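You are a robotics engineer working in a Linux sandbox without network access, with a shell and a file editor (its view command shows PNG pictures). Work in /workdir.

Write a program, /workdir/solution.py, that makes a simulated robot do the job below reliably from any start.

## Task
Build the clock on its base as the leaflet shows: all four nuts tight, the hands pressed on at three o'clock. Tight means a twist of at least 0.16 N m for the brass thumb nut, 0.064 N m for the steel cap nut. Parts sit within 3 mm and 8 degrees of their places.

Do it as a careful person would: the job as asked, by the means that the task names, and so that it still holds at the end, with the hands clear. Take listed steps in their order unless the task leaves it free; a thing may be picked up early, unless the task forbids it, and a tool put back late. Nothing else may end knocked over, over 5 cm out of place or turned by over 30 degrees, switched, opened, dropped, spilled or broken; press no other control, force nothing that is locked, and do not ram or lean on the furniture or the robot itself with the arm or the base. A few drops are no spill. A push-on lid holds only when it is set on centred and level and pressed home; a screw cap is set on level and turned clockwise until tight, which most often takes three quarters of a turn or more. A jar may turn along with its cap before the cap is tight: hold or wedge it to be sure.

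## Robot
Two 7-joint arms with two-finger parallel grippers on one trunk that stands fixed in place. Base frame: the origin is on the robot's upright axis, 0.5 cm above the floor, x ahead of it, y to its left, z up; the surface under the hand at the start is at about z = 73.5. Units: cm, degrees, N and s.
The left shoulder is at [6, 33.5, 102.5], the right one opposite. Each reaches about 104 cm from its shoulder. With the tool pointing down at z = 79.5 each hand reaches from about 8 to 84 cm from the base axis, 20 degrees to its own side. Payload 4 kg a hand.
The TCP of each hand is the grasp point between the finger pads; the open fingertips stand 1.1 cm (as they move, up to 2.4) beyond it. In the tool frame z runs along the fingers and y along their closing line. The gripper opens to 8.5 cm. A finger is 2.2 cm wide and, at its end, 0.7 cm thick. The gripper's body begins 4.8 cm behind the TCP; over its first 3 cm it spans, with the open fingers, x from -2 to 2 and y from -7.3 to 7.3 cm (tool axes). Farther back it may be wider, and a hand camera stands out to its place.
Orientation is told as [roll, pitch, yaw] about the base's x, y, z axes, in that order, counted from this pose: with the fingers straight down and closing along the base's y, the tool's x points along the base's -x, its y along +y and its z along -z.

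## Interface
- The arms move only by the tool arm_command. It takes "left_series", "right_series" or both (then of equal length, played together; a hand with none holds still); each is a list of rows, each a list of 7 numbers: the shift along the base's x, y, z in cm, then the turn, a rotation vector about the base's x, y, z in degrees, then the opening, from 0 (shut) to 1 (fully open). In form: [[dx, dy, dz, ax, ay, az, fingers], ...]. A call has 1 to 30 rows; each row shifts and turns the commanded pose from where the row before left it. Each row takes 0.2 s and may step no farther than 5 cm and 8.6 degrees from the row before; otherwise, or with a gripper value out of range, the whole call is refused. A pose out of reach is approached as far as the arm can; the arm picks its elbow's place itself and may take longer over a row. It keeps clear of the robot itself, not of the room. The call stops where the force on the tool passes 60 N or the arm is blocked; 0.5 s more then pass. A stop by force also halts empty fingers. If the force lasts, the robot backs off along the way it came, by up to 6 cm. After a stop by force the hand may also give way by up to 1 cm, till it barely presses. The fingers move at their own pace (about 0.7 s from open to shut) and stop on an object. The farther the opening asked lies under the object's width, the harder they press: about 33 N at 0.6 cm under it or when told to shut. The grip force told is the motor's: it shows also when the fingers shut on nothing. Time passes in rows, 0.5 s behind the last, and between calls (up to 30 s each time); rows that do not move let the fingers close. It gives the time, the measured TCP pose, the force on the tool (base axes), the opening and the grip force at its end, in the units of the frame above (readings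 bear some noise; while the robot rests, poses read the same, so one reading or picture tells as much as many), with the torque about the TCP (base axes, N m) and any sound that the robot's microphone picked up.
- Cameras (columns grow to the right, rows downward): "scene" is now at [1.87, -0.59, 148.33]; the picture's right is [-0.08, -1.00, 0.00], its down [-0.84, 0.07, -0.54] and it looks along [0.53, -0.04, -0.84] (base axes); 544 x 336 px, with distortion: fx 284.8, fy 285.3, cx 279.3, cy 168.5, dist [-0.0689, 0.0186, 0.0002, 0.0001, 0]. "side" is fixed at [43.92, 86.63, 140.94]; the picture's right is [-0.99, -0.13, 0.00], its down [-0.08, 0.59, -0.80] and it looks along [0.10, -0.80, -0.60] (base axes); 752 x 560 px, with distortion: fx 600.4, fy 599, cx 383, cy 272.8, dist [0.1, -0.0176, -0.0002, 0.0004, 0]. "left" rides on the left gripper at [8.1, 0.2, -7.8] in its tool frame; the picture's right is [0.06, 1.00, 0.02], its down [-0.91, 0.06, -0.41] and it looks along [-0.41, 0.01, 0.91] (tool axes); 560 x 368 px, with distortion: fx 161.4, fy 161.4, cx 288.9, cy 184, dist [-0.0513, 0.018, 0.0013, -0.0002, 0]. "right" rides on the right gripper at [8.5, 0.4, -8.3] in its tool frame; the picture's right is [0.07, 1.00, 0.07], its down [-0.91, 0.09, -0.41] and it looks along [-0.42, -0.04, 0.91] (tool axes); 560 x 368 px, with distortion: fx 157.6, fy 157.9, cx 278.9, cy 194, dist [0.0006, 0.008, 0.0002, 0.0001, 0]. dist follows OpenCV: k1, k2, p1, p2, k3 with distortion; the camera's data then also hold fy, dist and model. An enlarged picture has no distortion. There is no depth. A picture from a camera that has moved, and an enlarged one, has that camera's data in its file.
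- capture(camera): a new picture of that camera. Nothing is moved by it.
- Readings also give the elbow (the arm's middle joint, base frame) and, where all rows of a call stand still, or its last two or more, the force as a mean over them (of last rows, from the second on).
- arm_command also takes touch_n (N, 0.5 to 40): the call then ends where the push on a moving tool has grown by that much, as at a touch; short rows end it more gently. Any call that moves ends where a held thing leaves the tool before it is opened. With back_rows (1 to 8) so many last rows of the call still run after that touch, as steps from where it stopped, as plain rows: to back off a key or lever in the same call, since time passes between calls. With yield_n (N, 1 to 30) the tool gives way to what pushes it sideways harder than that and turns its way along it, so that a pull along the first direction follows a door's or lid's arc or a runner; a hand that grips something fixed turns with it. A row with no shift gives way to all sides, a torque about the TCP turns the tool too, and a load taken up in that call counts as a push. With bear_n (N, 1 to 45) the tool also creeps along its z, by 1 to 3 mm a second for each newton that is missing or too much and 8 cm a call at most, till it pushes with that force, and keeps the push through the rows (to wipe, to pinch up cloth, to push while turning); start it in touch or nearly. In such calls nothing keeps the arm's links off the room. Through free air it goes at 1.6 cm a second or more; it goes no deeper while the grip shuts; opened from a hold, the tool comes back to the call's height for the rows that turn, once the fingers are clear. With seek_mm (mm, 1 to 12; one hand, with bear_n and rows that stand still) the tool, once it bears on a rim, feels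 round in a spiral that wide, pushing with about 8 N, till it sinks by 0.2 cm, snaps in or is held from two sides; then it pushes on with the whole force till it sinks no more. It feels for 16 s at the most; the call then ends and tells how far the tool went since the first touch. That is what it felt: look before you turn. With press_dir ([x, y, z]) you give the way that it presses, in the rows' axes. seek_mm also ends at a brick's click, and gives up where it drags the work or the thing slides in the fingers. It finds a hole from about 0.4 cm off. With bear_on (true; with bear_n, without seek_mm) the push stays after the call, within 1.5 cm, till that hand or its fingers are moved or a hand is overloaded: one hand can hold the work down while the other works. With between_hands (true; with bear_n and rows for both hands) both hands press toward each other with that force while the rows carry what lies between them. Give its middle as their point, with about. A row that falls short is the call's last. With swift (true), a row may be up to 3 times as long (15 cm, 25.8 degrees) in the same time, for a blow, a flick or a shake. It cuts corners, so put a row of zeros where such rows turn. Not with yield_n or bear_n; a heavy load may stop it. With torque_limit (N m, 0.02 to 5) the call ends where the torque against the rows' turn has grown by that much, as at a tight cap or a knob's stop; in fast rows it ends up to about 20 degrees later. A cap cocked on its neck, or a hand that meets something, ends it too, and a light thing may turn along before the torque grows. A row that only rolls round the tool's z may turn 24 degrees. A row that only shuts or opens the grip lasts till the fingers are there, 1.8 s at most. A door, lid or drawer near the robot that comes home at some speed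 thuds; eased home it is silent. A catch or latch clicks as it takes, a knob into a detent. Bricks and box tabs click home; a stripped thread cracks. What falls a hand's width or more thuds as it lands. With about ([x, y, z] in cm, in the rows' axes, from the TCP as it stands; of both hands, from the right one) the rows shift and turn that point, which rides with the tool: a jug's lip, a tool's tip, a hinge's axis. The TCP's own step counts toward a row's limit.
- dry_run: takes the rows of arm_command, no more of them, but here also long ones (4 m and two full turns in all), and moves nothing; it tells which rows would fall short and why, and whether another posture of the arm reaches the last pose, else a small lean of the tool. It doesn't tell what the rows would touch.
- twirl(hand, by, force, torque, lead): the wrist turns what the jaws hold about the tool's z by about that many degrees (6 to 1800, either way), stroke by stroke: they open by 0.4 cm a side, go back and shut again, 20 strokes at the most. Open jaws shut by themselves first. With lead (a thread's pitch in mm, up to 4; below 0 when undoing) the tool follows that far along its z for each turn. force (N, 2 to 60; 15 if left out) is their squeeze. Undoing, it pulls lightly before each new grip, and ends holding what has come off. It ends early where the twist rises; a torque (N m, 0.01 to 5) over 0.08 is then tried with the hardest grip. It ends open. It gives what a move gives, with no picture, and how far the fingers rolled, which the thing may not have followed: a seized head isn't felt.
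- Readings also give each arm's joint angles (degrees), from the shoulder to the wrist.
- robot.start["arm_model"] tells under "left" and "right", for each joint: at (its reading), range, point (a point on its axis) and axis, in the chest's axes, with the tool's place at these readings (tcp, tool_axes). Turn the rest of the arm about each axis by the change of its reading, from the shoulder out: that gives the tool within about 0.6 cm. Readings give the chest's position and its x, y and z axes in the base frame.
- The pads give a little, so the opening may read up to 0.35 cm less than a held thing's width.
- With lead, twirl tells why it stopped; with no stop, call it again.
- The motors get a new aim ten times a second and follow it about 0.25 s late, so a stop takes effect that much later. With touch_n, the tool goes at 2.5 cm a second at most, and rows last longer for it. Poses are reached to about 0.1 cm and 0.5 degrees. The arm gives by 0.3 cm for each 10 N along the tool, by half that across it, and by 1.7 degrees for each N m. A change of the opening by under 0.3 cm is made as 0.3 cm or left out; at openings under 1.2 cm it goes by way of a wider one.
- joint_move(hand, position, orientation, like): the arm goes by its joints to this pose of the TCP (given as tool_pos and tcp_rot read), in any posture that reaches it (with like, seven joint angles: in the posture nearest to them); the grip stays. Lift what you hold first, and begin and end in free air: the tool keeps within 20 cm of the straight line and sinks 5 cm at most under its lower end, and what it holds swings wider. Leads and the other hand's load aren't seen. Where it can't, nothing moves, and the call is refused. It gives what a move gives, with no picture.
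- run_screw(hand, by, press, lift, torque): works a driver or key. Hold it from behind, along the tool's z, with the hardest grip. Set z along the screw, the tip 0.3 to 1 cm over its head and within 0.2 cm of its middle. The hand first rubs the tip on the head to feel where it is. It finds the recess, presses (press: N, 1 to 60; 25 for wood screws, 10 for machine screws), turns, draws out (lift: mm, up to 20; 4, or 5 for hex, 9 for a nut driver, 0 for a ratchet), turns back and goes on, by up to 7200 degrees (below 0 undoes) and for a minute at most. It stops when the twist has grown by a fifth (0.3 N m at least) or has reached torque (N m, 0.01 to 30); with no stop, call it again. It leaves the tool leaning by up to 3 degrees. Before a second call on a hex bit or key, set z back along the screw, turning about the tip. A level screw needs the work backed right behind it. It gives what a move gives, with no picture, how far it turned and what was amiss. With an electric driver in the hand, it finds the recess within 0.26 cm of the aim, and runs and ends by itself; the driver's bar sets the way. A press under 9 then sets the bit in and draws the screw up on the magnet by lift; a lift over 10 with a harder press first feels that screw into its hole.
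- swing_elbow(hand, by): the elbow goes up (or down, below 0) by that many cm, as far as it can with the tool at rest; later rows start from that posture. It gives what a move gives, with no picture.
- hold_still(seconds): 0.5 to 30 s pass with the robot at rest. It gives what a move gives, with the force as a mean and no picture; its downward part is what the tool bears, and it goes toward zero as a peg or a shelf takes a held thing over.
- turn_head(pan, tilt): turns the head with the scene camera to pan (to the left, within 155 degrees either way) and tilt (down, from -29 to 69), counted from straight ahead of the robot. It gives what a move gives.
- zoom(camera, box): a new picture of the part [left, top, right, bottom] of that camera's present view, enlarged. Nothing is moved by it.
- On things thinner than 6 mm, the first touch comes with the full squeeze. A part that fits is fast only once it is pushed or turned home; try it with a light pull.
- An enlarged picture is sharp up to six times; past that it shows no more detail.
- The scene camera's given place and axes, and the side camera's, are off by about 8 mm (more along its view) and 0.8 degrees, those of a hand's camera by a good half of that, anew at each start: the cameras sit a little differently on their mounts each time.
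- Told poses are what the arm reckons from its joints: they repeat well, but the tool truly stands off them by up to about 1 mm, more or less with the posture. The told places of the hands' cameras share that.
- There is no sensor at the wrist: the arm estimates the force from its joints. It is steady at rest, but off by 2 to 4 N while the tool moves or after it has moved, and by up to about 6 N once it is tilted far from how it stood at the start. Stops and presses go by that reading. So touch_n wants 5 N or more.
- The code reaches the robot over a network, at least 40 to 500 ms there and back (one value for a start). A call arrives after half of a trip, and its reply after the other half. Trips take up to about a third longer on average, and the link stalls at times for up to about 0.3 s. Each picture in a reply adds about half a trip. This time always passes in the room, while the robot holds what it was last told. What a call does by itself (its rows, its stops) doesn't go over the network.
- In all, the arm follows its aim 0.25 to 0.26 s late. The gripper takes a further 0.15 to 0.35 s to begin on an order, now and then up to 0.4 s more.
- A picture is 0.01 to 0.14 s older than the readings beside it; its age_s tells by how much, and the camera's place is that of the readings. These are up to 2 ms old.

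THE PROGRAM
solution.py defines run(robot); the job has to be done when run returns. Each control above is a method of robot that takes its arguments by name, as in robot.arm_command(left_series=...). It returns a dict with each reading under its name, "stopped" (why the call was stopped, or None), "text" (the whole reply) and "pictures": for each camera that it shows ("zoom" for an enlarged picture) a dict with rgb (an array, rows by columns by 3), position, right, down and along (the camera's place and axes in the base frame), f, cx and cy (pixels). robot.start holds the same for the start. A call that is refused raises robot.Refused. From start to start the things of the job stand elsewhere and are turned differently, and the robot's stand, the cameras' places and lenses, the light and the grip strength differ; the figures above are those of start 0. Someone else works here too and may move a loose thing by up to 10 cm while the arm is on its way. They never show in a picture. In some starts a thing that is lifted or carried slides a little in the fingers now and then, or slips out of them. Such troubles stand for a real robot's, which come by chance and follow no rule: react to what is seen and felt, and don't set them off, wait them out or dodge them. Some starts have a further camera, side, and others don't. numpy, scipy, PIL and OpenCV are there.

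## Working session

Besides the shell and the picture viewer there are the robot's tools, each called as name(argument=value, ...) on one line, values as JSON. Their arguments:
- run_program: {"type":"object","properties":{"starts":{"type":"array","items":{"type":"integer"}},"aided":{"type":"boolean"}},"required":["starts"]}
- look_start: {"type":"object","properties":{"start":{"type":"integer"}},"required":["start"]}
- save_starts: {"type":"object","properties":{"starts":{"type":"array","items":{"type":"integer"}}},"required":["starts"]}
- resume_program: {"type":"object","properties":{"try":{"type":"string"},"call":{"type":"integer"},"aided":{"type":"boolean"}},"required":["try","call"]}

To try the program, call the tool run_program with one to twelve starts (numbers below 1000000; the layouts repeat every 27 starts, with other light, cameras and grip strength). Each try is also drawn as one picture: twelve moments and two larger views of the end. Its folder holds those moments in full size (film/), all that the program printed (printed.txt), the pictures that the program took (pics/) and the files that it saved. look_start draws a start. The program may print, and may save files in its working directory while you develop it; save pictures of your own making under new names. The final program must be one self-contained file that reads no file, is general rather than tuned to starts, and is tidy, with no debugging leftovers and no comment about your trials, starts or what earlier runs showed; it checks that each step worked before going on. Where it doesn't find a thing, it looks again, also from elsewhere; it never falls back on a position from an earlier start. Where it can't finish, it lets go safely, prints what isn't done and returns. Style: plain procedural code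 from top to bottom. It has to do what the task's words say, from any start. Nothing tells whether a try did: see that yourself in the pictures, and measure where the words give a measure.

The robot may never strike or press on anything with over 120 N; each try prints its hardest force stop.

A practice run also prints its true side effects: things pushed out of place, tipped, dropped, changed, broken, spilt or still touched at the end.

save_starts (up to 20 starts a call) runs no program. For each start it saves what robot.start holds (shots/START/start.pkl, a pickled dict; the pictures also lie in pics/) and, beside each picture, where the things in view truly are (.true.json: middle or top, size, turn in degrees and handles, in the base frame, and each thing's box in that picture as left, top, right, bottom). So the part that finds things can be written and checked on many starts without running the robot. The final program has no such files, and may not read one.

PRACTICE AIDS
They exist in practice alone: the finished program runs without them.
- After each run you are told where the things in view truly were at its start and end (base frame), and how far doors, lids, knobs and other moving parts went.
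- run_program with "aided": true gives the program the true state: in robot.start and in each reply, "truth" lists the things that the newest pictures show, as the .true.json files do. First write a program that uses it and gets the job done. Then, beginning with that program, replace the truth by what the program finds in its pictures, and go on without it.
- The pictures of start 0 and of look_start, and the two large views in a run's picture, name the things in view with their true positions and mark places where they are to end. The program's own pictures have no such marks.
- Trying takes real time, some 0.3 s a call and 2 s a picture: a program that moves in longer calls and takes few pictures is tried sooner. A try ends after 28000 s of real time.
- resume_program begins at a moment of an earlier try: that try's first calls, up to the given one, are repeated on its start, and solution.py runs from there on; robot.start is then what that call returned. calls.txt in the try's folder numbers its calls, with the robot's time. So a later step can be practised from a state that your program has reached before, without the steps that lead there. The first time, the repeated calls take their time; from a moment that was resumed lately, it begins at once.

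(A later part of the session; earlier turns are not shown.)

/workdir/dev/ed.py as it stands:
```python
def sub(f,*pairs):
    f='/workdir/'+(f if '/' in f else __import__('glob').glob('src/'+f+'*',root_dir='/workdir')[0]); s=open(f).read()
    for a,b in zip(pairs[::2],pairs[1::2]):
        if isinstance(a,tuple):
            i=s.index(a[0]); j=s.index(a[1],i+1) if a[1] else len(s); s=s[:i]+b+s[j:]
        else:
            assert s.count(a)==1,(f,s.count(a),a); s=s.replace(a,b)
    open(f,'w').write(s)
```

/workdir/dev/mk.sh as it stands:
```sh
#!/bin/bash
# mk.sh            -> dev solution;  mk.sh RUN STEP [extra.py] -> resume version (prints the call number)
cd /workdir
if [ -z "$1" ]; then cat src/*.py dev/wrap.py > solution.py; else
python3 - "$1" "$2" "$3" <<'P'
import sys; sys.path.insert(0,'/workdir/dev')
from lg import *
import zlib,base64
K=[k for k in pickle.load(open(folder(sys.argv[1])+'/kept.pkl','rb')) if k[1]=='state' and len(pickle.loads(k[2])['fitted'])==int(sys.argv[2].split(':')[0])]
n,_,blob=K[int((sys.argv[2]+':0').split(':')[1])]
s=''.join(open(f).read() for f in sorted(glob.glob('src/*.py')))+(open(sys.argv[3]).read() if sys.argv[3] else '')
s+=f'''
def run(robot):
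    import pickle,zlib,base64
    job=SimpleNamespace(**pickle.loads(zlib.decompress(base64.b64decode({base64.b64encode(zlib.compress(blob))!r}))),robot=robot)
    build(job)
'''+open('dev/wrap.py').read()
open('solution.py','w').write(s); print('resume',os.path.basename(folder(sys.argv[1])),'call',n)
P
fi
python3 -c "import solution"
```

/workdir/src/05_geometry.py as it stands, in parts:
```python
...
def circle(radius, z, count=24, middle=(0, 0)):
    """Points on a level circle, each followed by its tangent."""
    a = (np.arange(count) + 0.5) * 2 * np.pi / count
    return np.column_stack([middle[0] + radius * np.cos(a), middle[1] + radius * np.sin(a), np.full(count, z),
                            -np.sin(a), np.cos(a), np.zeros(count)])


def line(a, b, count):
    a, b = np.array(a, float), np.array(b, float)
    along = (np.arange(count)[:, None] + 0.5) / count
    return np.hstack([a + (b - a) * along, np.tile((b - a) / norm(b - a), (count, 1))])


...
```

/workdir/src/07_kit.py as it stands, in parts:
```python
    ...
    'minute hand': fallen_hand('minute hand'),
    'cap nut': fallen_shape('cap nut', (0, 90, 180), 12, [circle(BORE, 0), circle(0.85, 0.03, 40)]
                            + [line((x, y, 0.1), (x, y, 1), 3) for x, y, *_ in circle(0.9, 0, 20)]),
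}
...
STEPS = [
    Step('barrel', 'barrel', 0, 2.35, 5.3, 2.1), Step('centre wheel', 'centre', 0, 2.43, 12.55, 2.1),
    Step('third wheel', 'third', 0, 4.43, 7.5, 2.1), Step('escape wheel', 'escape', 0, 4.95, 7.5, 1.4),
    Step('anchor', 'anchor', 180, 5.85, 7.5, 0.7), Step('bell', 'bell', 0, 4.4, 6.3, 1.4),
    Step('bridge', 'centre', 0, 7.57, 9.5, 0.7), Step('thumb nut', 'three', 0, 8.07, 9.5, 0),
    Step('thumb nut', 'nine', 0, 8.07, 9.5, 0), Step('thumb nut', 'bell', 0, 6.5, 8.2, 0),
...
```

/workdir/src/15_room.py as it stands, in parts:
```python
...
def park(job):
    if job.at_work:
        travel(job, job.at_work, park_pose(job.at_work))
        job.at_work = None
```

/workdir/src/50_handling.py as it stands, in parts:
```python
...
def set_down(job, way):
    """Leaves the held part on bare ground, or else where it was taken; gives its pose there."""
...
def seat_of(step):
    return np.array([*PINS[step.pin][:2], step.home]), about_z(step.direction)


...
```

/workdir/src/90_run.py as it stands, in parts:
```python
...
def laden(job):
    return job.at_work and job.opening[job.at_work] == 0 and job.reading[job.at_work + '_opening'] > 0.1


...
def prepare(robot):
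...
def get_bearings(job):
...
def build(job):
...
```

```bash
cd /workdir && cat src/50_handling.py src/60_nuts.py src/90_run.py
```

```text
# ---------------------------------------------------------------- taking a part

def vantage(job, hand, pose, points, load=np.zeros((1, 3))):
    """A tool pose high up and some way off this one, for a second line of sight on the points."""
    heading = tool_angles(hand, *pose)[0]
    others = [aloft(job, shifted(pose, 9 * about_z(heading + a)[:, 0]), load) for a in (180, 135, 225, 90, 270, 0)]
    return min(others, key=lambda other: max(0.5, strain(hand, *other)) + crowding(room(job.leaflet, other, WIDEST))
               - 3 * in_frame(lens(job, hand, other), points).mean())


def fit(views, kind, starts, doubt):
    """The best fit of a part to the views from several starting poses; a lean too small to trust is dropped."""
    form = form_of(kind, starts[0])
    score, pose = best_of(refine(views, form, start, doubt, (6, 4, 3, 2, 1.5, 1.2)) for start in starts)
    if lean_of(pose[1]) < (1.2 if kind in ('bridge', 'dial') else min(2.5, 4 / GRIPS[kind][0])):
        score, pose = refine(views, form, upright(pose), [*doubt[:3], 1e-4, 1e-4, doubt[5]])
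    return score, by_marks(views[-1], pose, 12) if kind == 'dial' else pose


def backed_off(pose, by):
    return shifted(pose, -pose[1][:, 2] * by)


def inspect(job, way):
    """Finds the part's exact pose from high up and from just above it; false if it is not where it was."""
    hand, part, kind = way.hand, way.part, way.part.kind
    planned = chain(way.take, inverse(way.hold))
    job.opening[hand] = WIDEST
    travel(job, hand, vantage(job, hand, way.take, bulk(kind, planned)))
    score, pose = spot(look_at(job, hand, bulk(kind, planned), 3), kind, planned, 2.5)
    note('spot', kind, score, off_truth(job, kind, pose))
    if score < 0.2 or lean_of(planned[1]) > 15 and norm(pose[0] - planned[0]) > 1:
        return False
    high = look_at(job, hand, bulk(kind, pose), 0.8)
    hover = backed_off(shifted(way.take, pose[0] - planned[0]), GRIPS[kind][2] + 2.5)
    job.opening[hand] = way.opening
    travel(job, hand, hover)
    move(job, hand, hover, pace=3)
    low = look_at(job, hand, bulk(kind, shifted(pose, 0.5 * UP)), 1.0)
    top = placed(pose, form_of(kind, pose).edges[:, :3].mean(0))
    rises = np.arange(-0.2, 0.3, 0.1) if part.examined else job.base[0][2] - pose[0][2] + np.arange(-0.2, 1.7, 0.2)
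    starts = [shifted(pose, at_height(high, project(high, top), top[2] + rise) - top) for rise in rises]
    score, pose = fit([high, low], kind, starts, [0.2, 0.2, 0.3, 0.03, 0.03, 0.05])
    part.pose = nearest_like(kind, pose, planned[1])
    note('inspect', kind, score, off_truth(job, kind, pose), 'lean', lean_of(pose[1]), keep=(kind, pose, job.mounts[hand]))
    confirms = part.examined and norm(pose[0] - planned[0]) < 0.4
    return score > (0.33 if confirms else 0.5) and part.pose[1][:, 0] @ planned[1][:, 0] > 0.97


def holding(job, way):
    return job.opening[way.hand] == 0 and abs(job.reading[way.hand + '_opening'] + 0.05 - way.width) < 0.35


def in_hand(job, way):
    """Looks at the part between the fingers and corrects its pose in the tool's frame; tells whether it is there."""
    kind, now = way.part.kind, tool(job, way.hand)
    if not holding(job, way):
        return False
    pose = chain(now, way.held)
    view = look_at(job, way.hand, bulk(kind, pose), 0.8)
    ahead = np.cross(UP, now[1][:, 1])
    doubt = [0.1, 0.1, 1e-3, 0.02, 0.02, 1e-3 if kind == 'anchor' else 0.02]
    score, seen = fit([view], kind, [shifted(pose, ahead * by) for by in np.arange(-0.6, 0.7, 0.15)], doubt)
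    note('in hand', kind, score, (seen[0] - pose[0]) @ np.column_stack([ahead, now[1][:, 1], UP]), 'lean', lean_of(seen[1]), off_truth(job, kind, seen), job.reading[way.hand + '_opening'], keep=(kind, pose, job.mounts[way.hand], seen))
    if score > 0.3 and lean_of(pose[1]) < 15:
        way.held = chain(inverse(now), nearest_like(kind, seen, pose[1]))
    return score > 0.25


def take(job, way):
    """Grips the part and lifts it; tells whether it came along."""
    hand, at = way.hand, chain(way.part.pose, way.hold)
    move(job, hand, backed_off(at, GRIPS[way.part.kind][2] + 0.8))
    blocked = shift_by(job, hand, at[0] - tool(job, hand)[0], pace=0.4, touch_n=11)
    miss = (at[0] - tool(job, hand)[0]) @ at[1]
    way.held = shifted(inverse(way.hold), miss * [1, 0, 1])
    if not blocked or norm(miss) < 0.2:
        grip(job, hand, 0)
    note('take', way.part.kind, miss, job.reading[hand + '_opening'], bool(blocked))
    if not holding(job, way):
        grip(job, hand, way.opening)
    shift_by(job, hand, 3 * UP, pace=0.75)
    return in_hand(job, way) if way.put else holding(job, way)


def let_go(job, hand, kind, width):
    grip(job, hand, width + 0.5)
    shift_by(job, hand, UP * (GRIPS[kind][2] + 2.5), pace=1.0)


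def lower(job, hand, level, pace):
    """Lowers the tool to a level, or until what it holds rests on something; gives how far it is still above."""
    stalls = 0
    while stalls < 2:
        above = tool(job, hand)[0][2] - level
        if above < 0.05 or not shift_by(job, hand, -above * UP, pace=pace, touch_n=8):
            break
        stalls += (above - tool(job, hand)[0][2] + level < 0.1) * (1 + (job.reading[hand + '_force'][2] > 3))
    return tool(job, hand)[0][2] - level


def set_down(job, way):
    """Leaves the held part on bare ground, or else where it was taken; gives its pose there."""
    hand, kind = way.hand, way.part.kind
    rest = way.rest or cheapest(ways_to_set_down(job, way.part, hand, way.hold, way.width))[1] or way.take
    travel(job, hand, rest, load_of(kind, way.hold))
    move(job, hand, shifted(rest, 1.2 * UP), pace=3)
    lower(job, hand, rest[0][2] - 0.05, 0.3)
    pose = chain(tool(job, hand), way.held)
    note('set down', tool_angles(hand, *rest), tool(job, hand)[0] - rest[0], 'lean', lean_of(pose[1]), job.reading[hand + '_opening'])
    let_go(job, hand, kind, way.width + 0.5)
    return pose


# ---------------------------------------------------------------- setting a part on its pin

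def seat_of(step):
    return np.array([*PINS[step.pin][:2], step.home]), about_z(step.direction)


def locate_base(job, hand, goal, kind=None, held=None):
    """Finds the base anew from the pins near a tool pose, seen from two places; ends above that pose."""
    load = load_of(kind, inverse(held)) if held else np.zeros((1, 3))
    fitted = [name for name, _ in job.fitted]
    names = ['centre', 'three', 'nine', 'bell'] + ['barrel', 'third', 'escape', 'anchor'] * ('bridge' not in fitted)
    names += ['one', 'five', 'seven', 'eleven'] * ('dial' not in fitted)
    if kind not in ('bridge', 'dial'):
        names = sorted(names, key=lambda name: norm((pin_tip(job.base, name) - goal[0])[:2]))[:6]
    tips = np.array([pin_tip(job.base, name) for name in names])
    sightings = []
    for station in (vantage(job, hand, goal, tips, load), goal):
        travel(job, hand, station, load)
        wide = lens(job, hand)
        free = cdist(project(wide, tips), project(wide, placed(tool(job, hand), load))).min(1) > 12
        sightings += sight_pins(job, hand, job.base, [name for name, seen in zip(names, free) if seen], 0.6)
    if len(sightings) < 4:
        return False
    _, base, misses = adjust(sightings, job.mounts[hand], job.base, MOUNT_DOUBT / 1000, [0.5, 0.5, 0.1, 3])
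    note('locate', len(sightings), np.percentile(misses, [50, 75, 100]), base[0] - job.base[0], off_truth(job, 'base', base))
    if (misses < 0.1).sum() < max(4, 0.6 * len(misses)):
        return False
    job.base = base
    return True


def settle(job, hand, held, target, lever=0.0, slack=0.0):
    """Brings the held part right over a pose. The arm leaves out tiny steps, so each rides on a hop."""
    for tolerance in (0.025, 0.03, 0.035, 0.045, 0.055, 0.065):
        now = chain(tool(job, hand), held)
        turn = wrap(bearing(target[1][:, 0]) - bearing(now[1][:, 0])) * (lever > 0)
        if norm((target[0] - now[0])[:2]) + abs(np.radians(turn)) * lever / 2 < tolerance + slack:
            break
        goal = chain((target[0] + 0.3 * UP, about_z(turn) @ now[1]), inverse(held))
        send(job, hand, np.round(rows_through([tool(job, hand), goal, shifted(goal, -0.3 * UP)]) + [STILL], 4))
    note('settle', tolerance, chain(tool(job, hand), held)[0] - target[0], turn)


def thread_on(job, way, target, gate):
    """Brings the held part over its pin, whose tip is `gate` above the target, and onto it."""
    hand, tip = way.hand, shifted(target, UP * gate)
    for attempt in range(4):
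        move(job, hand, chain(shifted(tip, 0.3 * UP), inverse(way.held)), pace=1.5)
        if not in_hand(job, way):
            return False
        settle(job, hand, way.held, shifted(tip, 0.3 * UP), {'bridge': 11.8, 'dial': 6.6}.get(way.part.kind, 0))
        level = chain(tip, inverse(way.held))[0][2] - 0.55
        if lower(job, hand, level, 0.15) > 0.25 and attempt:
            send(job, hand, [STILL] * 3, bear_n=8, seek_mm=3.5, press_dir=[0, 0, -1])
        depth = level + 0.55 - tool(job, hand)[0][2]
        note('gate', attempt, -depth, job.reading[hand + '_force'])
        if depth > 0.3:
            return True
        way.held = shifted(way.held, tool(job, hand)[1][2] * np.clip(depth + 0.05, -0.4, 0))
        shift_by(job, hand, 0.4 * UP)
    return False


def set_on(job, step, way):
    """Threads the held part on its pin and lowers it; tells whether it went on."""
    hand, kind = way.hand, step.kind
    if not locate_base(job, hand, way.put, kind, way.held) or not in_hand(job, way):
        return False
    target = nearest_like(kind, chain(job.base, seat_of(step)), chain(way.put, way.held)[1])
    move(job, hand, aloft(job, chain(target, inverse(way.held)), load_of(kind, inverse(way.held))))
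    tips = [PINS['centre'][2]] * (kind == 'bridge') + [step.entry]
    if not all(thread_on(job, way, target, tip - step.home) for tip in tips):
        return False
    above = lower(job, hand, chain(target, inverse(way.held))[0][2] + (way.drop or -0.1), 0.4)
    note('lowered', above, way.drop, job.reading[hand + '_force'], job.reading[hand + '_opening'])
    return True


def seen_on_pin(views, step, seat):
    """The pose in which the views show the part on its pin, or None."""
    form = SHAPES[step.kind]
    poses = [shifted(turned(seat, turn), UP * rise) for rise in np.arange(0, step.entry - step.home + 0.1, 0.2)
             for turn in (range(-24, 25, 3) if step.kind in POINTERS else [0])]
    starts = ranked((np.mean([search(view, form, pose, 0.1)[0] for view in views]), pose) for pose in poses)
    score, pose = fit(views, step.kind, [pose for _, pose in starts[:12]], [0.05, 0.05, 0.2, 0.02, 0.02, 0.05])
    pose = nearest_like(step.kind, pose, seat[1])
    note('seated', step.kind, len(views), score, pose[0] - seat[0], bearing(pose[1][:, 0] @ seat[1]), 'true', off_truth(None, step.kind, seat))
    return pose if score > 0.3 and norm((pose[0] - seat[0])[:2]) < 0.5 else None


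def check_seat(job, step, rise=0.0):
    """Looks at the part on its pin; gives its pose, if seen, and whether it points right and is `rise` above home."""
    hand, seat = job.at_work, chain(job.base, seat_of(step))
    points = bulk(step.kind, shifted(seat, 0.3 * UP))
    views = [look_at(job, hand, points, 1)]
    move(job, hand, aloft(job, tool(job, hand)))
    job.opening[hand] = WIDEST
    travel(job, hand, vantage(job, hand, tool(job, hand), points))
    for second_look in (False, True):
        views += views_round(job, points, 1.5) if second_look else [look_at(job, hand, points, 1)]
        pose = seen_on_pin(views, step, seat)
        if pose and pose[0][2] - seat[0][2] < rise + 0.27 and abs(bearing(pose[1][:, 0] @ seat[1])) < 4.5:
            return pose, True
    return pose, False


def press_home(job, step, way):
    """Presses a clock hand down by its hub, with the fingertips astride the arbor, until it snaps on."""
    hand, axes = way.hand, way.put[1]
    hub = shifted(chain(job.base, seat_of(step)), UP * (GRIPS[step.kind][0] + 0.45))
    held = np.array([-min(1.1, tool_angles(hand, *way.put)[1] / 8), 0, fingertip(0.7)]), axes.T @ hub[1]
    job.opening[hand] = 2.0
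    travel(job, hand, chain(hub, inverse(held)))
    move(job, hand, chain(hub, inverse(held)), pace=1.0)
    settle(job, hand, held, hub)
    grip(job, hand, 0.7)
    for force in (12, 22, 32, 40):
        if 'snap' not in job.heard and job.reading[hand + '_opening'] < 1.1:
            shift_by(job, hand, -UP * (0.6 + 0.04 * force), pace=0.15, touch_n=force)
            note('press', force, chain(tool(job, hand), held)[0] - hub[0] + 0.45 * UP, job.heard, job.reading[hand + '_opening'], job.reading[hand + '_force'])
    shift_by(job, hand, 1.2 * UP)
    let_go(job, hand, step.kind, 1.5)


# ---------------------------------------------------------------- nuts

def plan_strokes(job, step):
    """The hand, the hold, and the nut's direction at the start of a stroke with the stroke's length."""
    around, seat = obstacles(job), chain(job.base, seat_of(step))
    ways = []
    for (cost, hold), hand in product(holds(step.kind), SIDE):
        turns = azimuth(hand, seat[0]) + np.arange(153, -154, -9)
        costs = np.array([reach_cost(job, hand, pose, load_of(step.kind, hold))
                          + crowding(room(around, pose, GRIPS[step.kind][1] + 0.8))
                          for pose in (chain((seat[0], about_z(turn)), hold) for turn in turns)])
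        ways += [(cost + costs[first:last + 1].max() + 45 / (last - first) + 0.2 * (hand != job.at_work),
                  (hand, hold, turns[first], turns[first] - turns[last]))
                 for first in range(len(turns)) for last in range(first + 5, len(turns), 5)]
    if cheapest(ways)[0] == np.inf:
        raise GiveUp(f'there is no room to turn the {step.kind}')
    return cheapest(ways)[1]


def twist(job, hand, nut):
    """The torque on the tool about the nut's axis."""
    lever = (tool(job, hand)[0] - nut[0]) / 100
    return job.reading[hand + '_moment'][2] + np.cross(lever, job.reading[hand + '_force'])[2]


def stroke(job, hand, hold, nut, deg, sink):
    """Grips the nut, turns it clockwise, lets go and turns back; gives the twist that letting go took away."""
    pace = 20 if norm(hold[0][:2]) < 0.01 and sink else 8.2

    def arc(start, end):
        return [chain(shifted(turned(nut, -turn), -UP * sink * max(turn, start) / deg), hold)
                for turn in np.linspace(start, end, int(abs(end - start) / pace) + 2)]

    wide = job.opening[hand]
    settle(job, hand, inverse(hold), nut, slack=0.03)
    job.opening[hand] = 0
    stopped = send(job, hand, [STILL] + rows_through(arc(0, deg)) + [STILL])
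    done = tool_angles(hand, *chain(nut, hold))[0] - tool_angles(hand, *tool(job, hand))[0]
    borne = twist(job, hand, nut)
    note('stroke', round(deg), round(done), job.reading[hand + '_opening'], job.reading[hand + '_force'], job.reading[hand + '_grasp_force'])
    grip(job, hand, wide)
    borne -= twist(job, hand, nut)
    note('twist', borne)
    send(job, hand, rows_through([tool(job, hand)] + arc(done, 0)) + [STILL])
    return 0.0 if stopped else borne


def screw_down(job, step, rise):
    """Runs the nut down by `rise` and turns on in short strokes; true once it has borne its twist twice running."""
    hand, hold, first, length = plan_strokes(job, step)
    note('strokes', hand, tool_angles(hand, *hold)[1], inverse(hold)[0], first, length)
    job.opening[hand] = GRIPS[step.kind][1] + 0.8
    locate_base(job, hand, chain((chain(job.base, seat_of(step))[0], about_z(first)), hold))
    home = chain(job.base, seat_of(step))[0], about_z(first)
    move(job, hand, chain(shifted(home, UP * (rise + 1.5)), hold))
    move(job, hand, chain(shifted(home, UP * rise), hold), pace=0.8)
    sink = PITCH * length / 360
    for height in np.arange(rise, 0, -sink):
        stroke(job, hand, hold, shifted(home, UP * height), length * min(1.0, height / sink + 0.1), sink)
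    tight = any(all(stroke(job, hand, hold, home, deg, 0) > TWIST[step.kind] for _ in range(2))
                for deg in 4 * (45, 27, 36, 18, 9))
    let_go(job, hand, step.kind, GRIPS[step.kind][1] + 0.3)
    return tight


def tighten(job, step):
    rise = THREAD
    for _ in range(3):
        tight = screw_down(job, step, rise)
        pose, home = check_seat(job, step)
        note('TIGHT', tight, home)
        if tight and home:
            return
        rise = np.clip(pose[0][2] - job.base[0][2] - step.home, 0, THREAD) if pose else 0
    raise GiveUp(f'the {step.kind} does not come tight')


# ---------------------------------------------------------------- the job

def choose(job, step):
    """The way to take a part for this step to its pin, or else to a better place."""
    if all(part.kind != step.kind for part in job.loose):
        search_for(job, step.kind)
    ways = [plan(job, part, part.pose, step) for part in job.loose if part.kind == step.kind]
    way = min(ways, key=lambda way: way.cost)
    return way if way.cost < np.inf else relay(job, way.part, step)


def bring(job, step):
    """One attempt to fetch a part and leave it on its pin; tells whether it sits there as it should."""
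    job.way = way = choose(job, step)
    note('==', step.kind, step.pin, 'direct' if way.put else 'RELAY', way.hand, way.cost, tool_angles(way.hand, *way.take), tool_angles(way.hand, *(way.put or way.rest))[:2], way.width, way.opening)
    job.heard = ''
    arrived = inspect(job, way) and take(job, way) and way.put and set_on(job, step, way)
    job.loose = [part for part in job.loose if part is not way.part]
    pose, sits = None, False
    if arrived:
        let_go(job, way.hand, step.kind, way.width)
        pose, sits = check_seat(job, step, THREAD + 0.1 if step.kind in TWIST else 0.3 * (step.kind in HANDS))
    elif laden(job):
        score, pose = examine(job, step.kind, set_down(job, way))
        pose = pose if score > 0.33 else None
    if pose is None:
        note('LOST', step.kind)
        search_for(job, step.kind)
    elif not sits:
        enter(job, step.kind, pose)
    return sits


def laden(job):
    return job.at_work and job.opening[job.at_work] == 0 and job.reading[job.at_work + '_opening'] > 0.1


def press_on(job, step):
    for _ in range(3):
        if 'snap' not in job.heard:
            press_home(job, step, job.way)
    if 'snap' not in job.heard or not check_seat(job, step)[1]:
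        raise GiveUp(f'the {step.kind} is not pressed home')


def prepare(robot):
    job = SimpleNamespace(robot=robot, reading=robot.start, opening=dict.fromkeys(SIDE, WIDEST), at_work=None,
                          mounts={camera: np.zeros(6) for camera in (*SIDE, 'scene')}, ways_round=(0, 180),
                          leaflet=np.zeros((0, 3)), fitted=[], loose=[], way=None, heard='')
    job.lenses = {hand: camera_of(make_view(robot.start['pictures'][hand], np.zeros(6))) for hand in SIDE}
    job.brackets = {hand: chain(inverse(tool(job, hand)), job.lenses[hand].told) for hand in SIDE}
    return job


def get_bearings(job):
    for hand in SIDE:
        joint_move(job, hand, *park_pose(hand))
    job.base = find_base(job, 73.5)
    survey(job, [])
    for hand in SIDE:
        calibrate(job, hand)
    park(job)
    align_scene_camera(job)
    survey(job, [step.kind for step in STEPS])


def build(job):
    for step in STEPS[len(job.fitted):]:
        note('state', len(job.fitted), keep=snapshot(job))
        if not any(bring(job, step) for _ in range(10)):
            raise GiveUp(f'the {step.kind} could not be set on its pin')
        if step.kind in TWIST:
            tighten(job, step)
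        if step.kind in HANDS:
            press_on(job, step)
        job.fitted.append((step.kind, seat_of(step)))
    park(job)


def run(robot):
    job = prepare(robot)
    get_bearings(job)
    build(job)
```

```bash
cd /workdir && cat dev/t_rec.py dev/drops.py dev/env.py dev/t_relay.py; cat dev/x2.py; ls runs | tail -30
```

```text
exec(open('/workdir/dev/drops.py').read())
ims=[];lab=[];rng=np.random.default_rng(0)
for d in drops(lambda k,t: len(sys.argv)<2 or any(a in k for a in sys.argv[1:])):
    t0=time.time(); form=FALLEN[d.kind]; z=d.base[0][2]
    s0,p0=best_of(scan(d.views[1],form,grid(np.r_[d.c[:2]+.7,z],3,3,3).reshape(-1,3),1.8))
    mid=form.edges[:,:3].mean(0); near=placed(p0,mid) if p0 else d.c
    poses=[shifted(st,np.r_[(near-placed(st,mid))[:2],z]) for st in form.stances]
    s,p=recognise(d.views[2:],form,poses,2.5)
    E=form.edges[:,:3]; c=placed(p,(E.min(0)+E.max(0))/2); lean=lean_of(p[1]); tl=d.t['tilt']
    if d.kind in('thumb nut','bridge'): tl=min(tl,180-tl)
    bad=abs(lean-tl)>5 or norm(c-d.c)>.4 or s<.4 or s0<.35
    if bad:
        print(d.run[3:],d.kind,'scene',round(s0,2),round(lean_of(p0[1])) if p0 else '','score',round(s,2),'lean',round(lean),tl,(c-d.c).round(1),round(time.time()-t0))
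        for v in d.views[2:]: ims.append(crop(v,[outline(v,form,p)],d.c,min(8,max(d.t['size'])/2)+.8,180)); lab.append(d.run[3:]+d.kind)
    else: print(f"[{d.kind[:6]} {tl} {s0:.2f} {s:.2f}]",end=' ')
if ims: sheet(ims,cols=8,labels=lab)
exec(open('/workdir/dev/env.py').read())
def drops(pred=lambda k,t:True):
    for run in '17_108 17_111 17_119 17_109 17_115 17_120'.split():
        L=calls(run)
        for n,tag,k in kept(run):
            if tag=='dropped' and pred(k[0],k[1]):
                idx=[i for i in range(n+1) if L[i][0] in('zoom','capture')][-4:]
                yield SimpleNamespace(run=run,n=n,kind=k[0],t=k[1],base=k[3],c=np.array(k[1]['centre']),views=[view_at(L,i,k[2][L[i][1]['camera']]) for i in idx])
import sys,glob,time; sys.path.insert(0,'/workdir/dev')
from lg import *
for _f in sorted(glob.glob('/workdir/src/*.py')): exec(compile(open(_f).read(),_f,'exec'),globals())
np.set_printoptions(precision=3,suppress=True,linewidth=200)
Z6=np.zeros(6)
KIND={'spring barrel':'barrel','centre wheel':'centre wheel','copper third wheel':'third wheel','steel escape wheel':'escape wheel','black anchor':'anchor','clock bell':'bell','small hour wheel':'hour wheel','brass thumb nut':'thumb nut','short hour hand':'hour hand','long minute hand':'minute hand','steel cap nut':'cap nut','brass bridge':'bridge','dial ring':'dial','clock base':'base'}
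def tpose(t):
    k=KIND[t['name']]; yaw=t['yaw']+{'anchor':180,'minute hand':90}.get(k,0); off={'anchor':.43,'hour hand':2.13,'minute hand':3.2}.get(k,0)
    return np.r_[t['centre'][:2],t['foot_top_z'][0]]-about_z(yaw)[:,0]*off,about_z(yaw)
def crop(v,Es,P,half,size=200):
    c=project(v,P); sc=size/2/(half*pixels_per_cm(v,P)); M=np.array([[sc,0,size/2-sc*c[0]],[0,sc,size/2-sc*c[1]]])
    im=cv2.warpAffine((v.rgb*(.6+.4*v.clear[...,None])+(1-v.clear[...,None])*[0,0,60]).astype(np.uint8),M,(size,size),flags=cv2.INTER_CUBIC)
    for E in Es:
        for u in project(v,E[:,:3])*sc+M[:,2]:
            x,y=int(round(u[0])),int(round(u[1]))
            if 0<=x<size and 0<=y<size: im[y,x]=(255,0,255)
    return im
def draw(v,Es):
    im=(v.rgb*(.6+.4*v.clear[...,None])+(1-v.clear[...,None])*[0,0,60]).astype(np.uint8)
    for E in Es:
        for u in project(v,E[:,:3]):
            x,y=int(round(u[0])),int(round(u[1]))
            if 0<=x<im.shape[1] and 0<=y<im.shape[0]: im[y:y+2,x:x+1]=(255,0,255)
    return im
def reading_at(L,i):
    while not(isinstance(L[i][2],dict) and 'left_tool_pos' in L[i][2]): i-=1
    return L[i][2]
def view_at(L,i,mount=Z6):
    cam=L[i][1]['camera']; r=reading_at(L,i)
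    return make_view(pic(L[i]),mount,[placed(tool(SimpleNamespace(reading=r),cam),c*[1,sd,1]) for c in gripper_solids(r[cam+'_opening'])[:4] for sd in (-1,1)] if cam in SIDE else ())

def note(*a): print(*a)
def off_truth(*a): return ''
def kept(run): return pickle.load(open(folder(run)+'/kept.pkl','rb'))
def inspections(runs,kinds=None):
    for run in runs:
        L=calls(run)
        for n,tag,k in kept(run):
            if tag=='inspect' and (kinds is None or k[0] in kinds):
                idx=[i for i in range(n+1) if L[i][0] in('zoom','capture')][-2:]
                T=[tpose(t) for i in idx for t in L[i][2].get('truth',[]) if KIND.get(t['name'])==k[0]]
                yield SimpleNamespace(run=run,n=n,kind=k[0],pose=k[1],views=[view_at(L,i,k[2]) for i in idx],true=min(T,key=lambda t:norm(t[0]-k[1][0])) if T else None)
exec(open('/workdir/dev/env.py').read())
rng=np.random.default_rng(int(sys.argv[1]))
for kind in SIDE_GRIPS:
    if len(sys.argv)>2 and sys.argv[2] not in kind: continue
    for lean in sorted({round(lean_of(a)) for _,a in FALLEN[kind].stances}-{0,14,20,25}):
        out=[]
        for run in ('16_81','16_82','16_92'):
            i=[s.kind for s in STEPS].index(kind); job=SimpleNamespace(**pickle.loads([k for k in kept(run) if k[1]=='state'][i][2]))
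            part=[p for p in job.loose if p.kind==kind][0]; S=[s for s in FALLEN[kind].stances if round(lean_of(s[1]))==lean]
            part.pose=shifted(S[rng.integers(len(S))],np.r_[part.pose[0][:2],job.base[0][2]]); t=time.time()
            way=plan(job,part,part.pose,STEPS[i])
            if way.cost<np.inf: out.append('direct %.1f'%way.cost); continue
            try:
                w=relay(job,part,STEPS[i]); out.append('c%.0f take %d/%d put %d lean %d w%.1f %ds'%(w.cost,*tool_angles(w.hand,*w.take)[1:],tool_angles(w.hand,*w.rest)[1],lean_of(w.rest[1]@w.hold[1].T),w.width,time.time()-t))
            except GiveUp: out.append('NONE at %s'%part.pose[0][:2].round())
        print(kind,lean,' | '.join(out))

def build(job):
    rng=np.random.default_rng(int(abs(job.base[0][0])*1000)); wild=job.base[0][1]>0
    for step in STEPS:
        try:
            target=chain(job.base,seat_of(step)); part=[p for p in job.loose if p.kind==step.kind and not hasattr(p,'used')][0]; part.used=1
            way=plan(job,part,part.pose,target,step.fall)
            if way.cost==np.inf: way=relay(job,part,target,step.fall)
            held=inspect(job,part,way) and take(job,part,way); hand=way.hand
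            if not held:
                note('natural',step.kind); continue
            load=load_of(step.kind,way.hold); poses=[tool(job,hand)]
            if wild:
                free=job.bare[cdist(job.bare[:,:2],obstacles(job)[:,:2]).min(1)>7]; place=min(free,key=lambda p:norm(p[:2]-[58,22*SIDE[hand]]))
                az=azimuth(hand,place); a=(place+UP*17,tool_axes(az-60*SIDE[hand],tool_angles(hand,*poses[0])[1])); travel(job,hand,a,load)
                b=(place+UP*12,tool_axes(az-60*SIDE[hand],rng.uniform(65,85))); move(job,hand,shifted(b,UP*8),b); grip(job,hand,8.5); lift(job,hand,8,4); move(job,hand,a)
            else:
                for g in (aloft(job,poses[0],load),aloft(job,way.put,load)): poses+=path(hand,poses[-1],g,3.5)
                rows=rows_through(poses); k=rng.integers(0,7)
                series=[[float(x) for x in r]+[0.0 if i<k else min(1,(GRIPS[step.kind][1]+.8)/8.5)] for i,r in enumerate(rows[:k+4])]
                job.reading=job.robot.arm_command(**{hand+'_series':series}); job.opening[hand]=8.5
            where=tool(job,hand)[0]; park(job); look(job,'scene')
            T=[t for t in LOGGED.truth if _KIND.get(t['name'])==step.kind]
            if not T: note('gone',step.kind); continue
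            t=min(T,key=lambda t:norm(t['centre'][:2]-where[:2])); c=np.array(t['centre']); r=max(t['size'])/2
            look_at(job,'scene',c[None],r+2)
            for tilt in (0,15,25,35,45):
                ax=tool_axes(azimuth(hand,c)+rng.uniform(-60,60)*(tilt==0),tilt); hover=(c+UP*(3+r*.3)-ax[:,2]*2.4,ax)
                if strain(hand,*aloft(job,hover))+strain(hand,*hover)<3: break
            travel(job,hand,vantage(job,hand,hover,c[None])); look_at(job,hand,c[None],r+2)
            travel(job,hand,hover)
            if norm((c-job.base[0])[:2])>22: move(job,hand,hover)
            look_at(job,hand,c[None],r+1.5)
            note('dropped',step.kind,t['tilt'],c-[0,0,job.base[0][2]],'off',norm((c-where)[:2]),keep=(step.kind,t,dict(job.mounts),job.base))
            part.pose=(np.r_[c[:2],job.base[0][2]],part.pose[1])
        except Exception as e: note('ERR',step.kind,repr(e))
012_start35
012_start36
012_start37
012_start38
012_start39
013_start56
013_start59
013_start64
014_start54
014_start55
014_start56
014_start58
014_start59
014_start62
015_start27
015_start55
015_start59
015_start62
016_start81
016_start82
016_start84
016_start88
016_start92
016_start93
017_start108
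017_start109
017_start111
017_start115
017_start119
017_start120
```

```bash
cd /workdir && python3 - <<'E'
exec(open('dev/ed.py').read())
sub('07',"""circle(0.85, 0.03, 40)]
                            + [line((x, y, 0.1), (x, y, 1), 3) for x, y, *_ in circle(0.9, 0, 20)]),""","circle(0.85, 0.03, 40)]),")
sub('90',('def run(robot):',None),'''def retire(job):
    """Leaves the hands empty and clear of the work."""
    if laden(job):
        set_down(job, job.way)
    park(job)


def run(robot):
    job = prepare(robot)
    for stage in (build, retire):
        try:
            stage(job)
        except (GiveUp, robot.Refused) as reason:
            print(f'Stopped: {reason}.')
    left = [step.kind for step in STEPS[len(job.fitted):]]
    print('Not done: ' + ', '.join(left) if left else 'The clock is built.')
''','''def build(job):
''','''def build(job):
    get_bearings(job)
    assemble(job)


def assemble(job):
''','''seat_of(step)))
    park(job)
''','''seat_of(step)))
''')
sub('dev/mk.sh','    build(job)\n','    assemble(job); retire(job)\n')
E
dev/mk.sh; python3 dev/t_rec.py cap
```

```text
[escape 0 0.68 0.64] 108 cap nut scene 0.56 90 score 0.19 lean 87 86 [-1.1 -4.1  0.2] 1
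[cap nu 180 0.81 0.65] [escape 0 0.68 0.66] [cap nu 0 0.75 0.72] [escape 37 0.65 0.61] [cap nu 0 0.68 0.48] [escape 37 0.58 0.63] [escape 0 0.68 0.66] 
```

run_program(starts=[84,93,27,55,88,115], aided=true)

```text
start 84: the program ran to its end; ended at 2029 s after 1203 calls; force stops 0; side effects: none; picture: runs/018_start84/film.png
truly, at the start (base frame, cm): clock base middle [73.8, -4.5, 80.3], turned -103.0 degrees; spring barrel middle [59.2, 15.2, 75.0], turned 145.0 degrees; centre wheel middle [73.4, 42.3, 76.0], turned 51.0 degrees; copper third wheel middle [73.6, 26.2, 76.3], turned 46.0 degrees; steel escape wheel middle [83.1, 33.9, 75.2], turned 44.0 degrees; black anchor middle [48.7, -34.0, 74.7], turned -52.0 degrees; brass bridge middle [55.4, -3.8, 75.4], turned 94.0 degrees; clock bell middle [55.1, 27.5, 75.0], turned 154.0 degrees; small hour wheel middle [46.0, -28.7, 74.8], turned 153.0 degrees; dial ring middle [67.4, -34.5, 74.7], turned -91.0 degrees; brass thumb nut middle [54.6, 41.5, 74.5], turned 23.0 degrees; brass thumb nut middle [54.3, -28.7, 74.5], turned -72.0 degrees; brass thumb nut middle [50.0, -15.5, 74.5], turned -67.0 degrees; short hour hand middle [51.6, -42.0, 74.4], turned -31.0 degrees; long minute hand middle [65.2, -55.4, 74.4], turned -95.0 degrees; steel cap nut middle [48.1, 1.3, 74.7], turned -166.0 degrees
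truly, at the end (base frame, cm): clock base middle [73.8, -4.5, 80.3], turned -103.0 degrees; spring barrel middle [74.8, -0.2, 77.3], turned 61.0 degrees; centre wheel middle [73.8, -4.5, 78.4], turned 24.0 degrees; copper third wheel middle [73.0, -8.0, 79.7], turned 91.0 degrees; steel escape wheel middle [72.2, -11.2, 80.2], turned 21.0 degrees; brass bridge middle [73.8, -4.6, 81.8], turned 77.0 degrees; clock bell middle [81.0, 4.6, 79.5], turned 81.0 degrees; small hour wheel middle [73.8, -4.5, 82.9], turned -116.0 degrees; dial ring middle [73.8, -4.5, 82.6], turned -103.0 degrees; brass thumb nut middle [81.0, 4.6, 81.1], turned 171.0 degrees; brass thumb nut middle [76.4, 7.0, 82.6], turned -78.0 degrees; brass thumb nut middle [71.2, -16.0, 82.6], turned -84.0 degrees; short hour hand middle [73.3, -6.6, 84.2], turned -103.0 degrees; long minute hand middle [76.9, -5.2, 85.1], turned -103.0 degrees; steel cap nut middle [73.8, -4.5, 86.3], turned -148.0 degrees
The clock is built.

start 93: the program ran to its end; ended at 1663 s after 1177 calls; force stops 0; side effects: none; picture: runs/018_start93/film.png
truly, at the start (base frame, cm): clock base middle [67.0, 9.4, 79.4], turned -79.0 degrees; spring barrel middle [46.8, 36.5, 74.1], turned -1.0 degrees; centre wheel middle [57.6, 32.7, 75.1], turned -133.0 degrees; copper third wheel middle [72.3, 32.0, 74.5], turned -111.0 degrees; steel escape wheel middle [62.9, 43.9, 75.3], turned -133.0 degrees; black anchor middle [44.3, 46.7, 73.9], turned -118.0 degrees; brass bridge middle [52.0, 11.7, 74.6], turned 109.0 degrees; clock bell middle [48.3, 1.2, 74.2], turned -167.0 degrees; small hour wheel middle [52.9, 45.6, 73.9], turned -178.0 degrees; dial ring middle [72.9, -13.8, 73.9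], turned -58.0 degrees; brass thumb nut middle [82.8, 45.7, 73.7], turned -81.0 degrees; brass thumb nut middle [58.2, -13.2, 73.7], turned -68.0 degrees; brass thumb nut middle [55.9, -23.3, 73.7], turned -7.0 degrees; short hour hand middle [65.7, -31.3, 73.6], turned -124.0 degrees; long minute hand middle [86.6, -31.3, 73.6], turned 115.0 degrees; steel cap nut middle [55.0, -15.0, 73.8], turned -56.0 degrees
truly, at the end (base frame, cm): clock base middle [67.0, 9.4, 79.4], turned -79.0 degrees; spring barrel middle [66.1, 13.7, 76.5], turned -30.0 degrees; centre wheel middle [67.0, 9.4, 77.5], turned -180.0 degrees; copper third wheel middle [67.7, 5.8, 78.8], turned -168.0 degrees; steel escape wheel middle [68.3, 2.6, 79.3], turned 163.0 degrees; black anchor middle [68.8, 0.1, 79.8], turned -75.0 degrees; brass bridge middle [67.0, 9.3, 81.0], turned 101.0 degrees; clock bell middle [69.9, 20.6, 78.7], turned -86.0 degrees; small hour wheel middle [66.9, 9.4, 82.0], turned 123.0 degrees; dial ring middle [67.0, 9.4, 81.7], turned -79.0 degrees; brass thumb nut middle [69.8, 20.6, 80.3], turned -137.0 degrees; brass thumb nut middle [69.3, -2.2, 81.8], turned -111.0 degrees; brass thumb nut middle [64.6, 20.9, 81.8], turned 41.0 degrees; short hour hand middle [67.4, 7.3, 83.3], turned -79.0 degrees; long minute hand middle [70.1, 10.0, 84.2], turned -79.0 degrees; steel cap nut middle [67.0, 9.4, 85.4], turned -35.0 degrees
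The clock is built.

start 27: the program ran to its end; ended at 1642 s after 1065 calls; force stops 0; side effects: none; picture: runs/018_start27/film.png
truly, at the start (base frame, cm): clock base middle [52.3, -4.9, 79.6], turned 92.0 degrees; spring barrel middle [47.5, 21.1, 74.3], turned -146.0 degrees; centre wheel middle [62.6, 44.2, 75.3], turned 162.0 degrees; copper third wheel middle [74.1, 34.2, 74.6], turned 156.0 degrees; steel escape wheel middle [40.1, 20.3, 74.5], turned 160.0 degrees; black anchor middle [35.0, 13.1, 74.0], turned 121.0 degrees; brass bridge middle [37.7, -13.6, 74.7], turned 102.0 degrees; clock bell middle [44.5, 42.0, 74.3], turned -99.0 degrees; small hour wheel middle [28.2, -22.8, 74.1], turned -80.0 degrees; dial ring middle [61.9, -35.7, 74.0], turned -105.0 degrees; brass thumb nut middle [44.5, -23.4, 73.8], turned -113.0 degrees; brass thumb nut middle [51.8, -28.8, 73.8], turned -22.0 degrees; brass thumb nut middle [43.0, -38.5, 73.8], turned -46.0 degrees; short hour hand middle [66.0, -51.1, 73.7], turned -35.0 degrees; long minute hand middle [33.9, -40.2, 73.7], turned 64.0 degrees; steel cap nut middle [42.8, 29.6, 74.0], turned 51.0 degrees
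truly, at the end (base frame, cm): clock base middle [52.2, -4.9, 79.6], turned 92.0 degrees; spring barrel middle [52.3, -9.3, 76.6], turned -165.0 degrees; centre wheel middle [52.2, -4.8, 77.7], turned 99.0 degrees; copper third wheel middle [52.1, -1.2, 79.0], turned 63.0 degrees; steel escape wheel middle [52.0, 2.0, 79.5], turned 151.0 degrees; black anchor middle [51.9, 4.5, 79.9], turned 86.0 degrees; brass bridge middle [52.2, -4.8, 81.1], turned 92.0 degrees; clock bell middle [47.5, -15.5, 78.8], turned -147.0 degrees; small hour wheel middle [25.7, -23.6, 74.1], turned -94.0 degrees; dial ring middle [61.9, -35.7, 74.0], turned -105.0 degrees; brass thumb nut middle [52.6, -16.7, 81.9], turned 168.0 degrees; brass thumb nut middle [51.8, 6.9, 81.9], turned 10.0 degrees; brass thumb nut middle [47.5, -15.5, 80.4], turned -51.0 degrees; short hour hand middle [66.0, -51.1, 73.7], turned -35.0 degrees; long minute hand middle [33.9, -40.2, 73.7], turned 64.0 degrees; steel cap nut middle [42.8, 29.6, 74.0], turned 51.0 degrees
Stopped: the hour wheel is not to be found.
Not done: hour wheel, dial, hour hand, minute hand, cap nut

start 55: the program ran to its end; ended at 1940 s after 1137 calls; force stops 0; side effects: none; picture: runs/018_start55/film.png
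truly, at the start (base frame, cm): clock base middle [67.3, 13.9, 79.3], turned -73.0 degrees; spring barrel middle [46.7, 35.1, 74.0], turned -20.0 degrees; centre wheel middle [62.4, 53.8, 76.0], turned -122.0 degrees; copper third wheel middle [45.1, 13.5, 74.3], turned 112.0 degrees; steel escape wheel middle [54.5, 51.0, 74.2], turned 1.0 degrees; black anchor middle [84.6, 20.7, 73.8], turned 101.0 degrees; brass bridge middle [52.0, 9.2, 74.5], turned -73.0 degrees; clock bell middle [57.8, -21.6, 74.1], turned 19.0 degrees; small hour wheel middle [46.3, 2.0, 73.8], turned 26.0 degrees; dial ring middle [75.9, -18.3, 73.8], turned -68.0 degrees; brass thumb nut middle [75.6, 50.6, 73.6], turned -56.0 degrees; brass thumb nut middle [51.0, -20.5, 73.6], turned -109.0 degrees; brass thumb nut middle [62.2, -28.9, 73.6], turned -129.0 degrees; short hour hand middle [55.9, -28.3, 73.5], turned 113.0 degrees; long minute hand middle [89.6, -27.6, 73.5], turned -114.0 degrees; steel cap nut middle [45.6, 42.8, 73.7], turned -105.0 degrees
truly, at the end (base frame, cm): clock base middle [67.3, 13.9, 79.3], turned -73.0 degrees; spring barrel middle [66.0, 18.2, 76.4], turned -38.0 degrees; centre wheel middle [67.3, 13.9, 77.4], turned 173.0 degrees; copper third wheel middle [68.4, 10.4, 78.7], turned 76.0 degrees; steel escape wheel middle [69.4, 7.3, 79.2], turned -41.0 degrees; black anchor middle [70.1, 4.9, 79.7], turned -73.0 degrees; brass bridge middle [67.3, 14.0, 80.9], turned -73.0 degrees; clock bell middle [69.1, 25.4, 78.6], turned 67.0 degrees; small hour wheel middle [67.3, 13.9, 81.9], turned 5.0 degrees; dial ring middle [67.3, 13.9, 81.6], turned -73.0 degrees; brass thumb nut middle [70.8, 2.6, 81.7], turned -104.0 degrees; brass thumb nut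 middle [63.9, 25.2, 81.7], turned -97.0 degrees; brass thumb nut middle [69.0, 25.4, 80.2], turned -162.0 degrees; short hour hand middle [68.0, 11.9, 83.2], turned -73.0 degrees; long minute hand middle [70.4, 14.9, 84.1], turned -72.0 degrees; steel cap nut middle [67.3, 13.9, 85.3], turned -127.0 degrees
The clock is built.

start 88: the program ran to its end; ended at 693 s after 455 calls; force stops 0; side effects: none; picture: runs/018_start88/film.png
truly, at the start (base frame, cm): clock base middle [73.3, 15.1, 81.0], turned -64.0 degrees; spring barrel middle [41.9, 54.9, 75.7], turned 177.0 degrees; centre wheel middle [64.8, 55.7, 77.7], turned 175.0 degrees; copper third wheel middle [75.5, 50.6, 76.0], turned -149.0 degrees; steel escape wheel middle [56.1, 53.2, 75.9], turned 14.0 degrees; black anchor middle [65.4, -22.0, 75.4], turned 116.0 degrees; brass bridge middle [57.4, 9.7, 76.1], turned 108.0 degrees; clock bell middle [51.0, 28.4, 75.7], turned 169.0 degrees; small hour wheel middle [67.5, -14.8, 75.5], turned 30.0 degrees; dial ring middle [83.8, -12.6, 75.4], turned -39.0 degrees; brass thumb nut middle [54.7, 35.7, 75.2], turned -83.0 degrees; brass thumb nut middle [47.2, 44.3, 75.2], turned -57.0 degrees; brass thumb nut middle [66.2, -2.3, 75.2], turned -167.0 degrees; short hour hand middle [64.4, -29.2, 75.1], turned -64.0 degrees; long minute hand middle [90.2, -31.5, 75.1], turned 11.0 degrees; steel cap nut middle [67.3, -7.3, 75.4], turned 125.0 degrees
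truly, at the end (base frame, cm): clock base middle [73.3, 15.1, 81.0], turned -64.0 degrees; spring barrel middle [71.3, 19.1, 78.0], turned 133.0 degrees; centre wheel middle [73.3, 15.2, 79.1], turned 143.0 degrees; copper third wheel middle [74.9, 11.8, 80.4], turned 137.0 degrees; steel escape wheel middle [61.0, 56.7, 76.0], turned 7.0 degrees; black anchor middle [65.4, -22.0, 75.4], turned 116.0 degrees; brass bridge middle [57.4, 9.7, 76.1], turned 108.0 degrees; clock bell middle [51.0, 28.4, 75.7], turned 169.0 degrees; small hour wheel middle [67.5, -14.8, 75.5], turned 30.0 degrees; dial ring middle [83.8, -12.6, 75.4], turned -39.0 degrees; brass thumb nut middle [54.7, 35.7, 75.2], turned -83.0 degrees; brass thumb nut middle [47.2, 44.3, 75.2], turned -57.0 degrees; brass thumb nut middle [66.2, -2.3, 75.2], turned -167.0 degrees; short hour hand middle [64.4, -29.2, 75.1], turned -64.0 degrees; long minute hand middle [90.2, -31.5, 75.1], turned 11.0 degrees; steel cap nut middle [67.3, -7.3, 75.4], turned 125.0 degrees
Stopped: the escape wheel is not to be found.
Not done: escape wheel, anchor, bell, bridge, thumb nut, thumb nut, thumb nut, hour wheel, dial, hour hand, minute hand, cap nut

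start 115: the program ran to its end; ended at 1024 s after 684 calls; force stops 1, the hardest at 121 N; side effects: ck rest tipped; ck rest on the floor; ck nut2 on the floor; picture: runs/018_start115/film.png
truly, at the start (base frame, cm): clock base middle [73.3, 15.1, 80.9], turned -64.0 degrees; spring barrel middle [41.9, 54.9, 75.6], turned 177.0 degrees; centre wheel middle [64.8, 55.7, 77.6], turned 175.0 degrees; copper third wheel middle [75.5, 50.6, 75.9], turned -149.0 degrees; steel escape wheel middle [56.1, 53.2, 75.8], turned 14.0 degrees; black anchor middle [65.4, -22.0, 75.3], turned 116.0 degrees; brass bridge middle [57.4, 9.7, 76.0], turned 108.0 degrees; clock bell middle [51.0, 28.4, 75.6], turned 169.0 degrees; small hour wheel middle [67.5, -14.8, 75.4], turned 30.0 degrees; dial ring middle [83.8, -12.6, 75.3], turned -39.0 degrees; brass thumb nut middle [54.7, 35.7, 75.1], turned -83.0 degrees; brass thumb nut middle [47.2, 44.3, 75.1], turned -57.0 degrees; brass thumb nut middle [66.2, -2.3, 75.1], turned -167.0 degrees; short hour hand middle [64.4, -29.2, 75.0], turned -64.0 degrees; long minute hand middle [90.2, -31.5, 75.0], turned 11.0 degrees; steel cap nut middle [67.3, -7.3, 75.3], turned 125.0 degrees
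truly, at the end (base frame, cm): clock base middle [58.5, 10.1, 80.9], turned -77.0 degrees; spring barrel middle [57.5, 14.4, 77.9], turned 121.0 degrees; centre wheel middle [58.5, 10.1, 79.0], turned 136.0 degrees; copper third wheel middle [59.4, 6.5, 80.3], turned -113.0 degrees; steel escape wheel middle [60.1, 3.4, 80.8], turned -42.0 degrees; black anchor middle [60.7, 0.9, 81.2], turned -82.0 degrees; brass bridge middle [58.4, 10.1, 82.4], turned 103.0 degrees; clock bell middle [60.9, 21.4, 80.1], turned 162.0 degrees; small hour wheel middle [67.5, -14.8, 75.4], turned 30.0 degrees; dial ring middle [83.8, -12.6, 75.3], turned -39.0 degrees; brass thumb nut middle [54.7, 35.7, 75.1], turned -83.0 degrees; brass thumb nut middle [47.2, 44.3, 75.1], turned -57.0 degrees; brass thumb nut middle [72.1, 10.7, 1.9], turned -137.0 degrees; short hour hand middle [64.4, -29.2, 75.0], turned -64.0 degrees; long minute hand middle [90.2, -31.5, 75.0], turned 11.0 degrees; steel cap nut middle [67.3, -7.3, 75.3], turned 125.0 degrees
Stopped: the bridge is not to be found.
Not done: bridge, thumb nut, thumb nut, thumb nut, hour wheel, dial, hour hand, minute hand, cap nut
```

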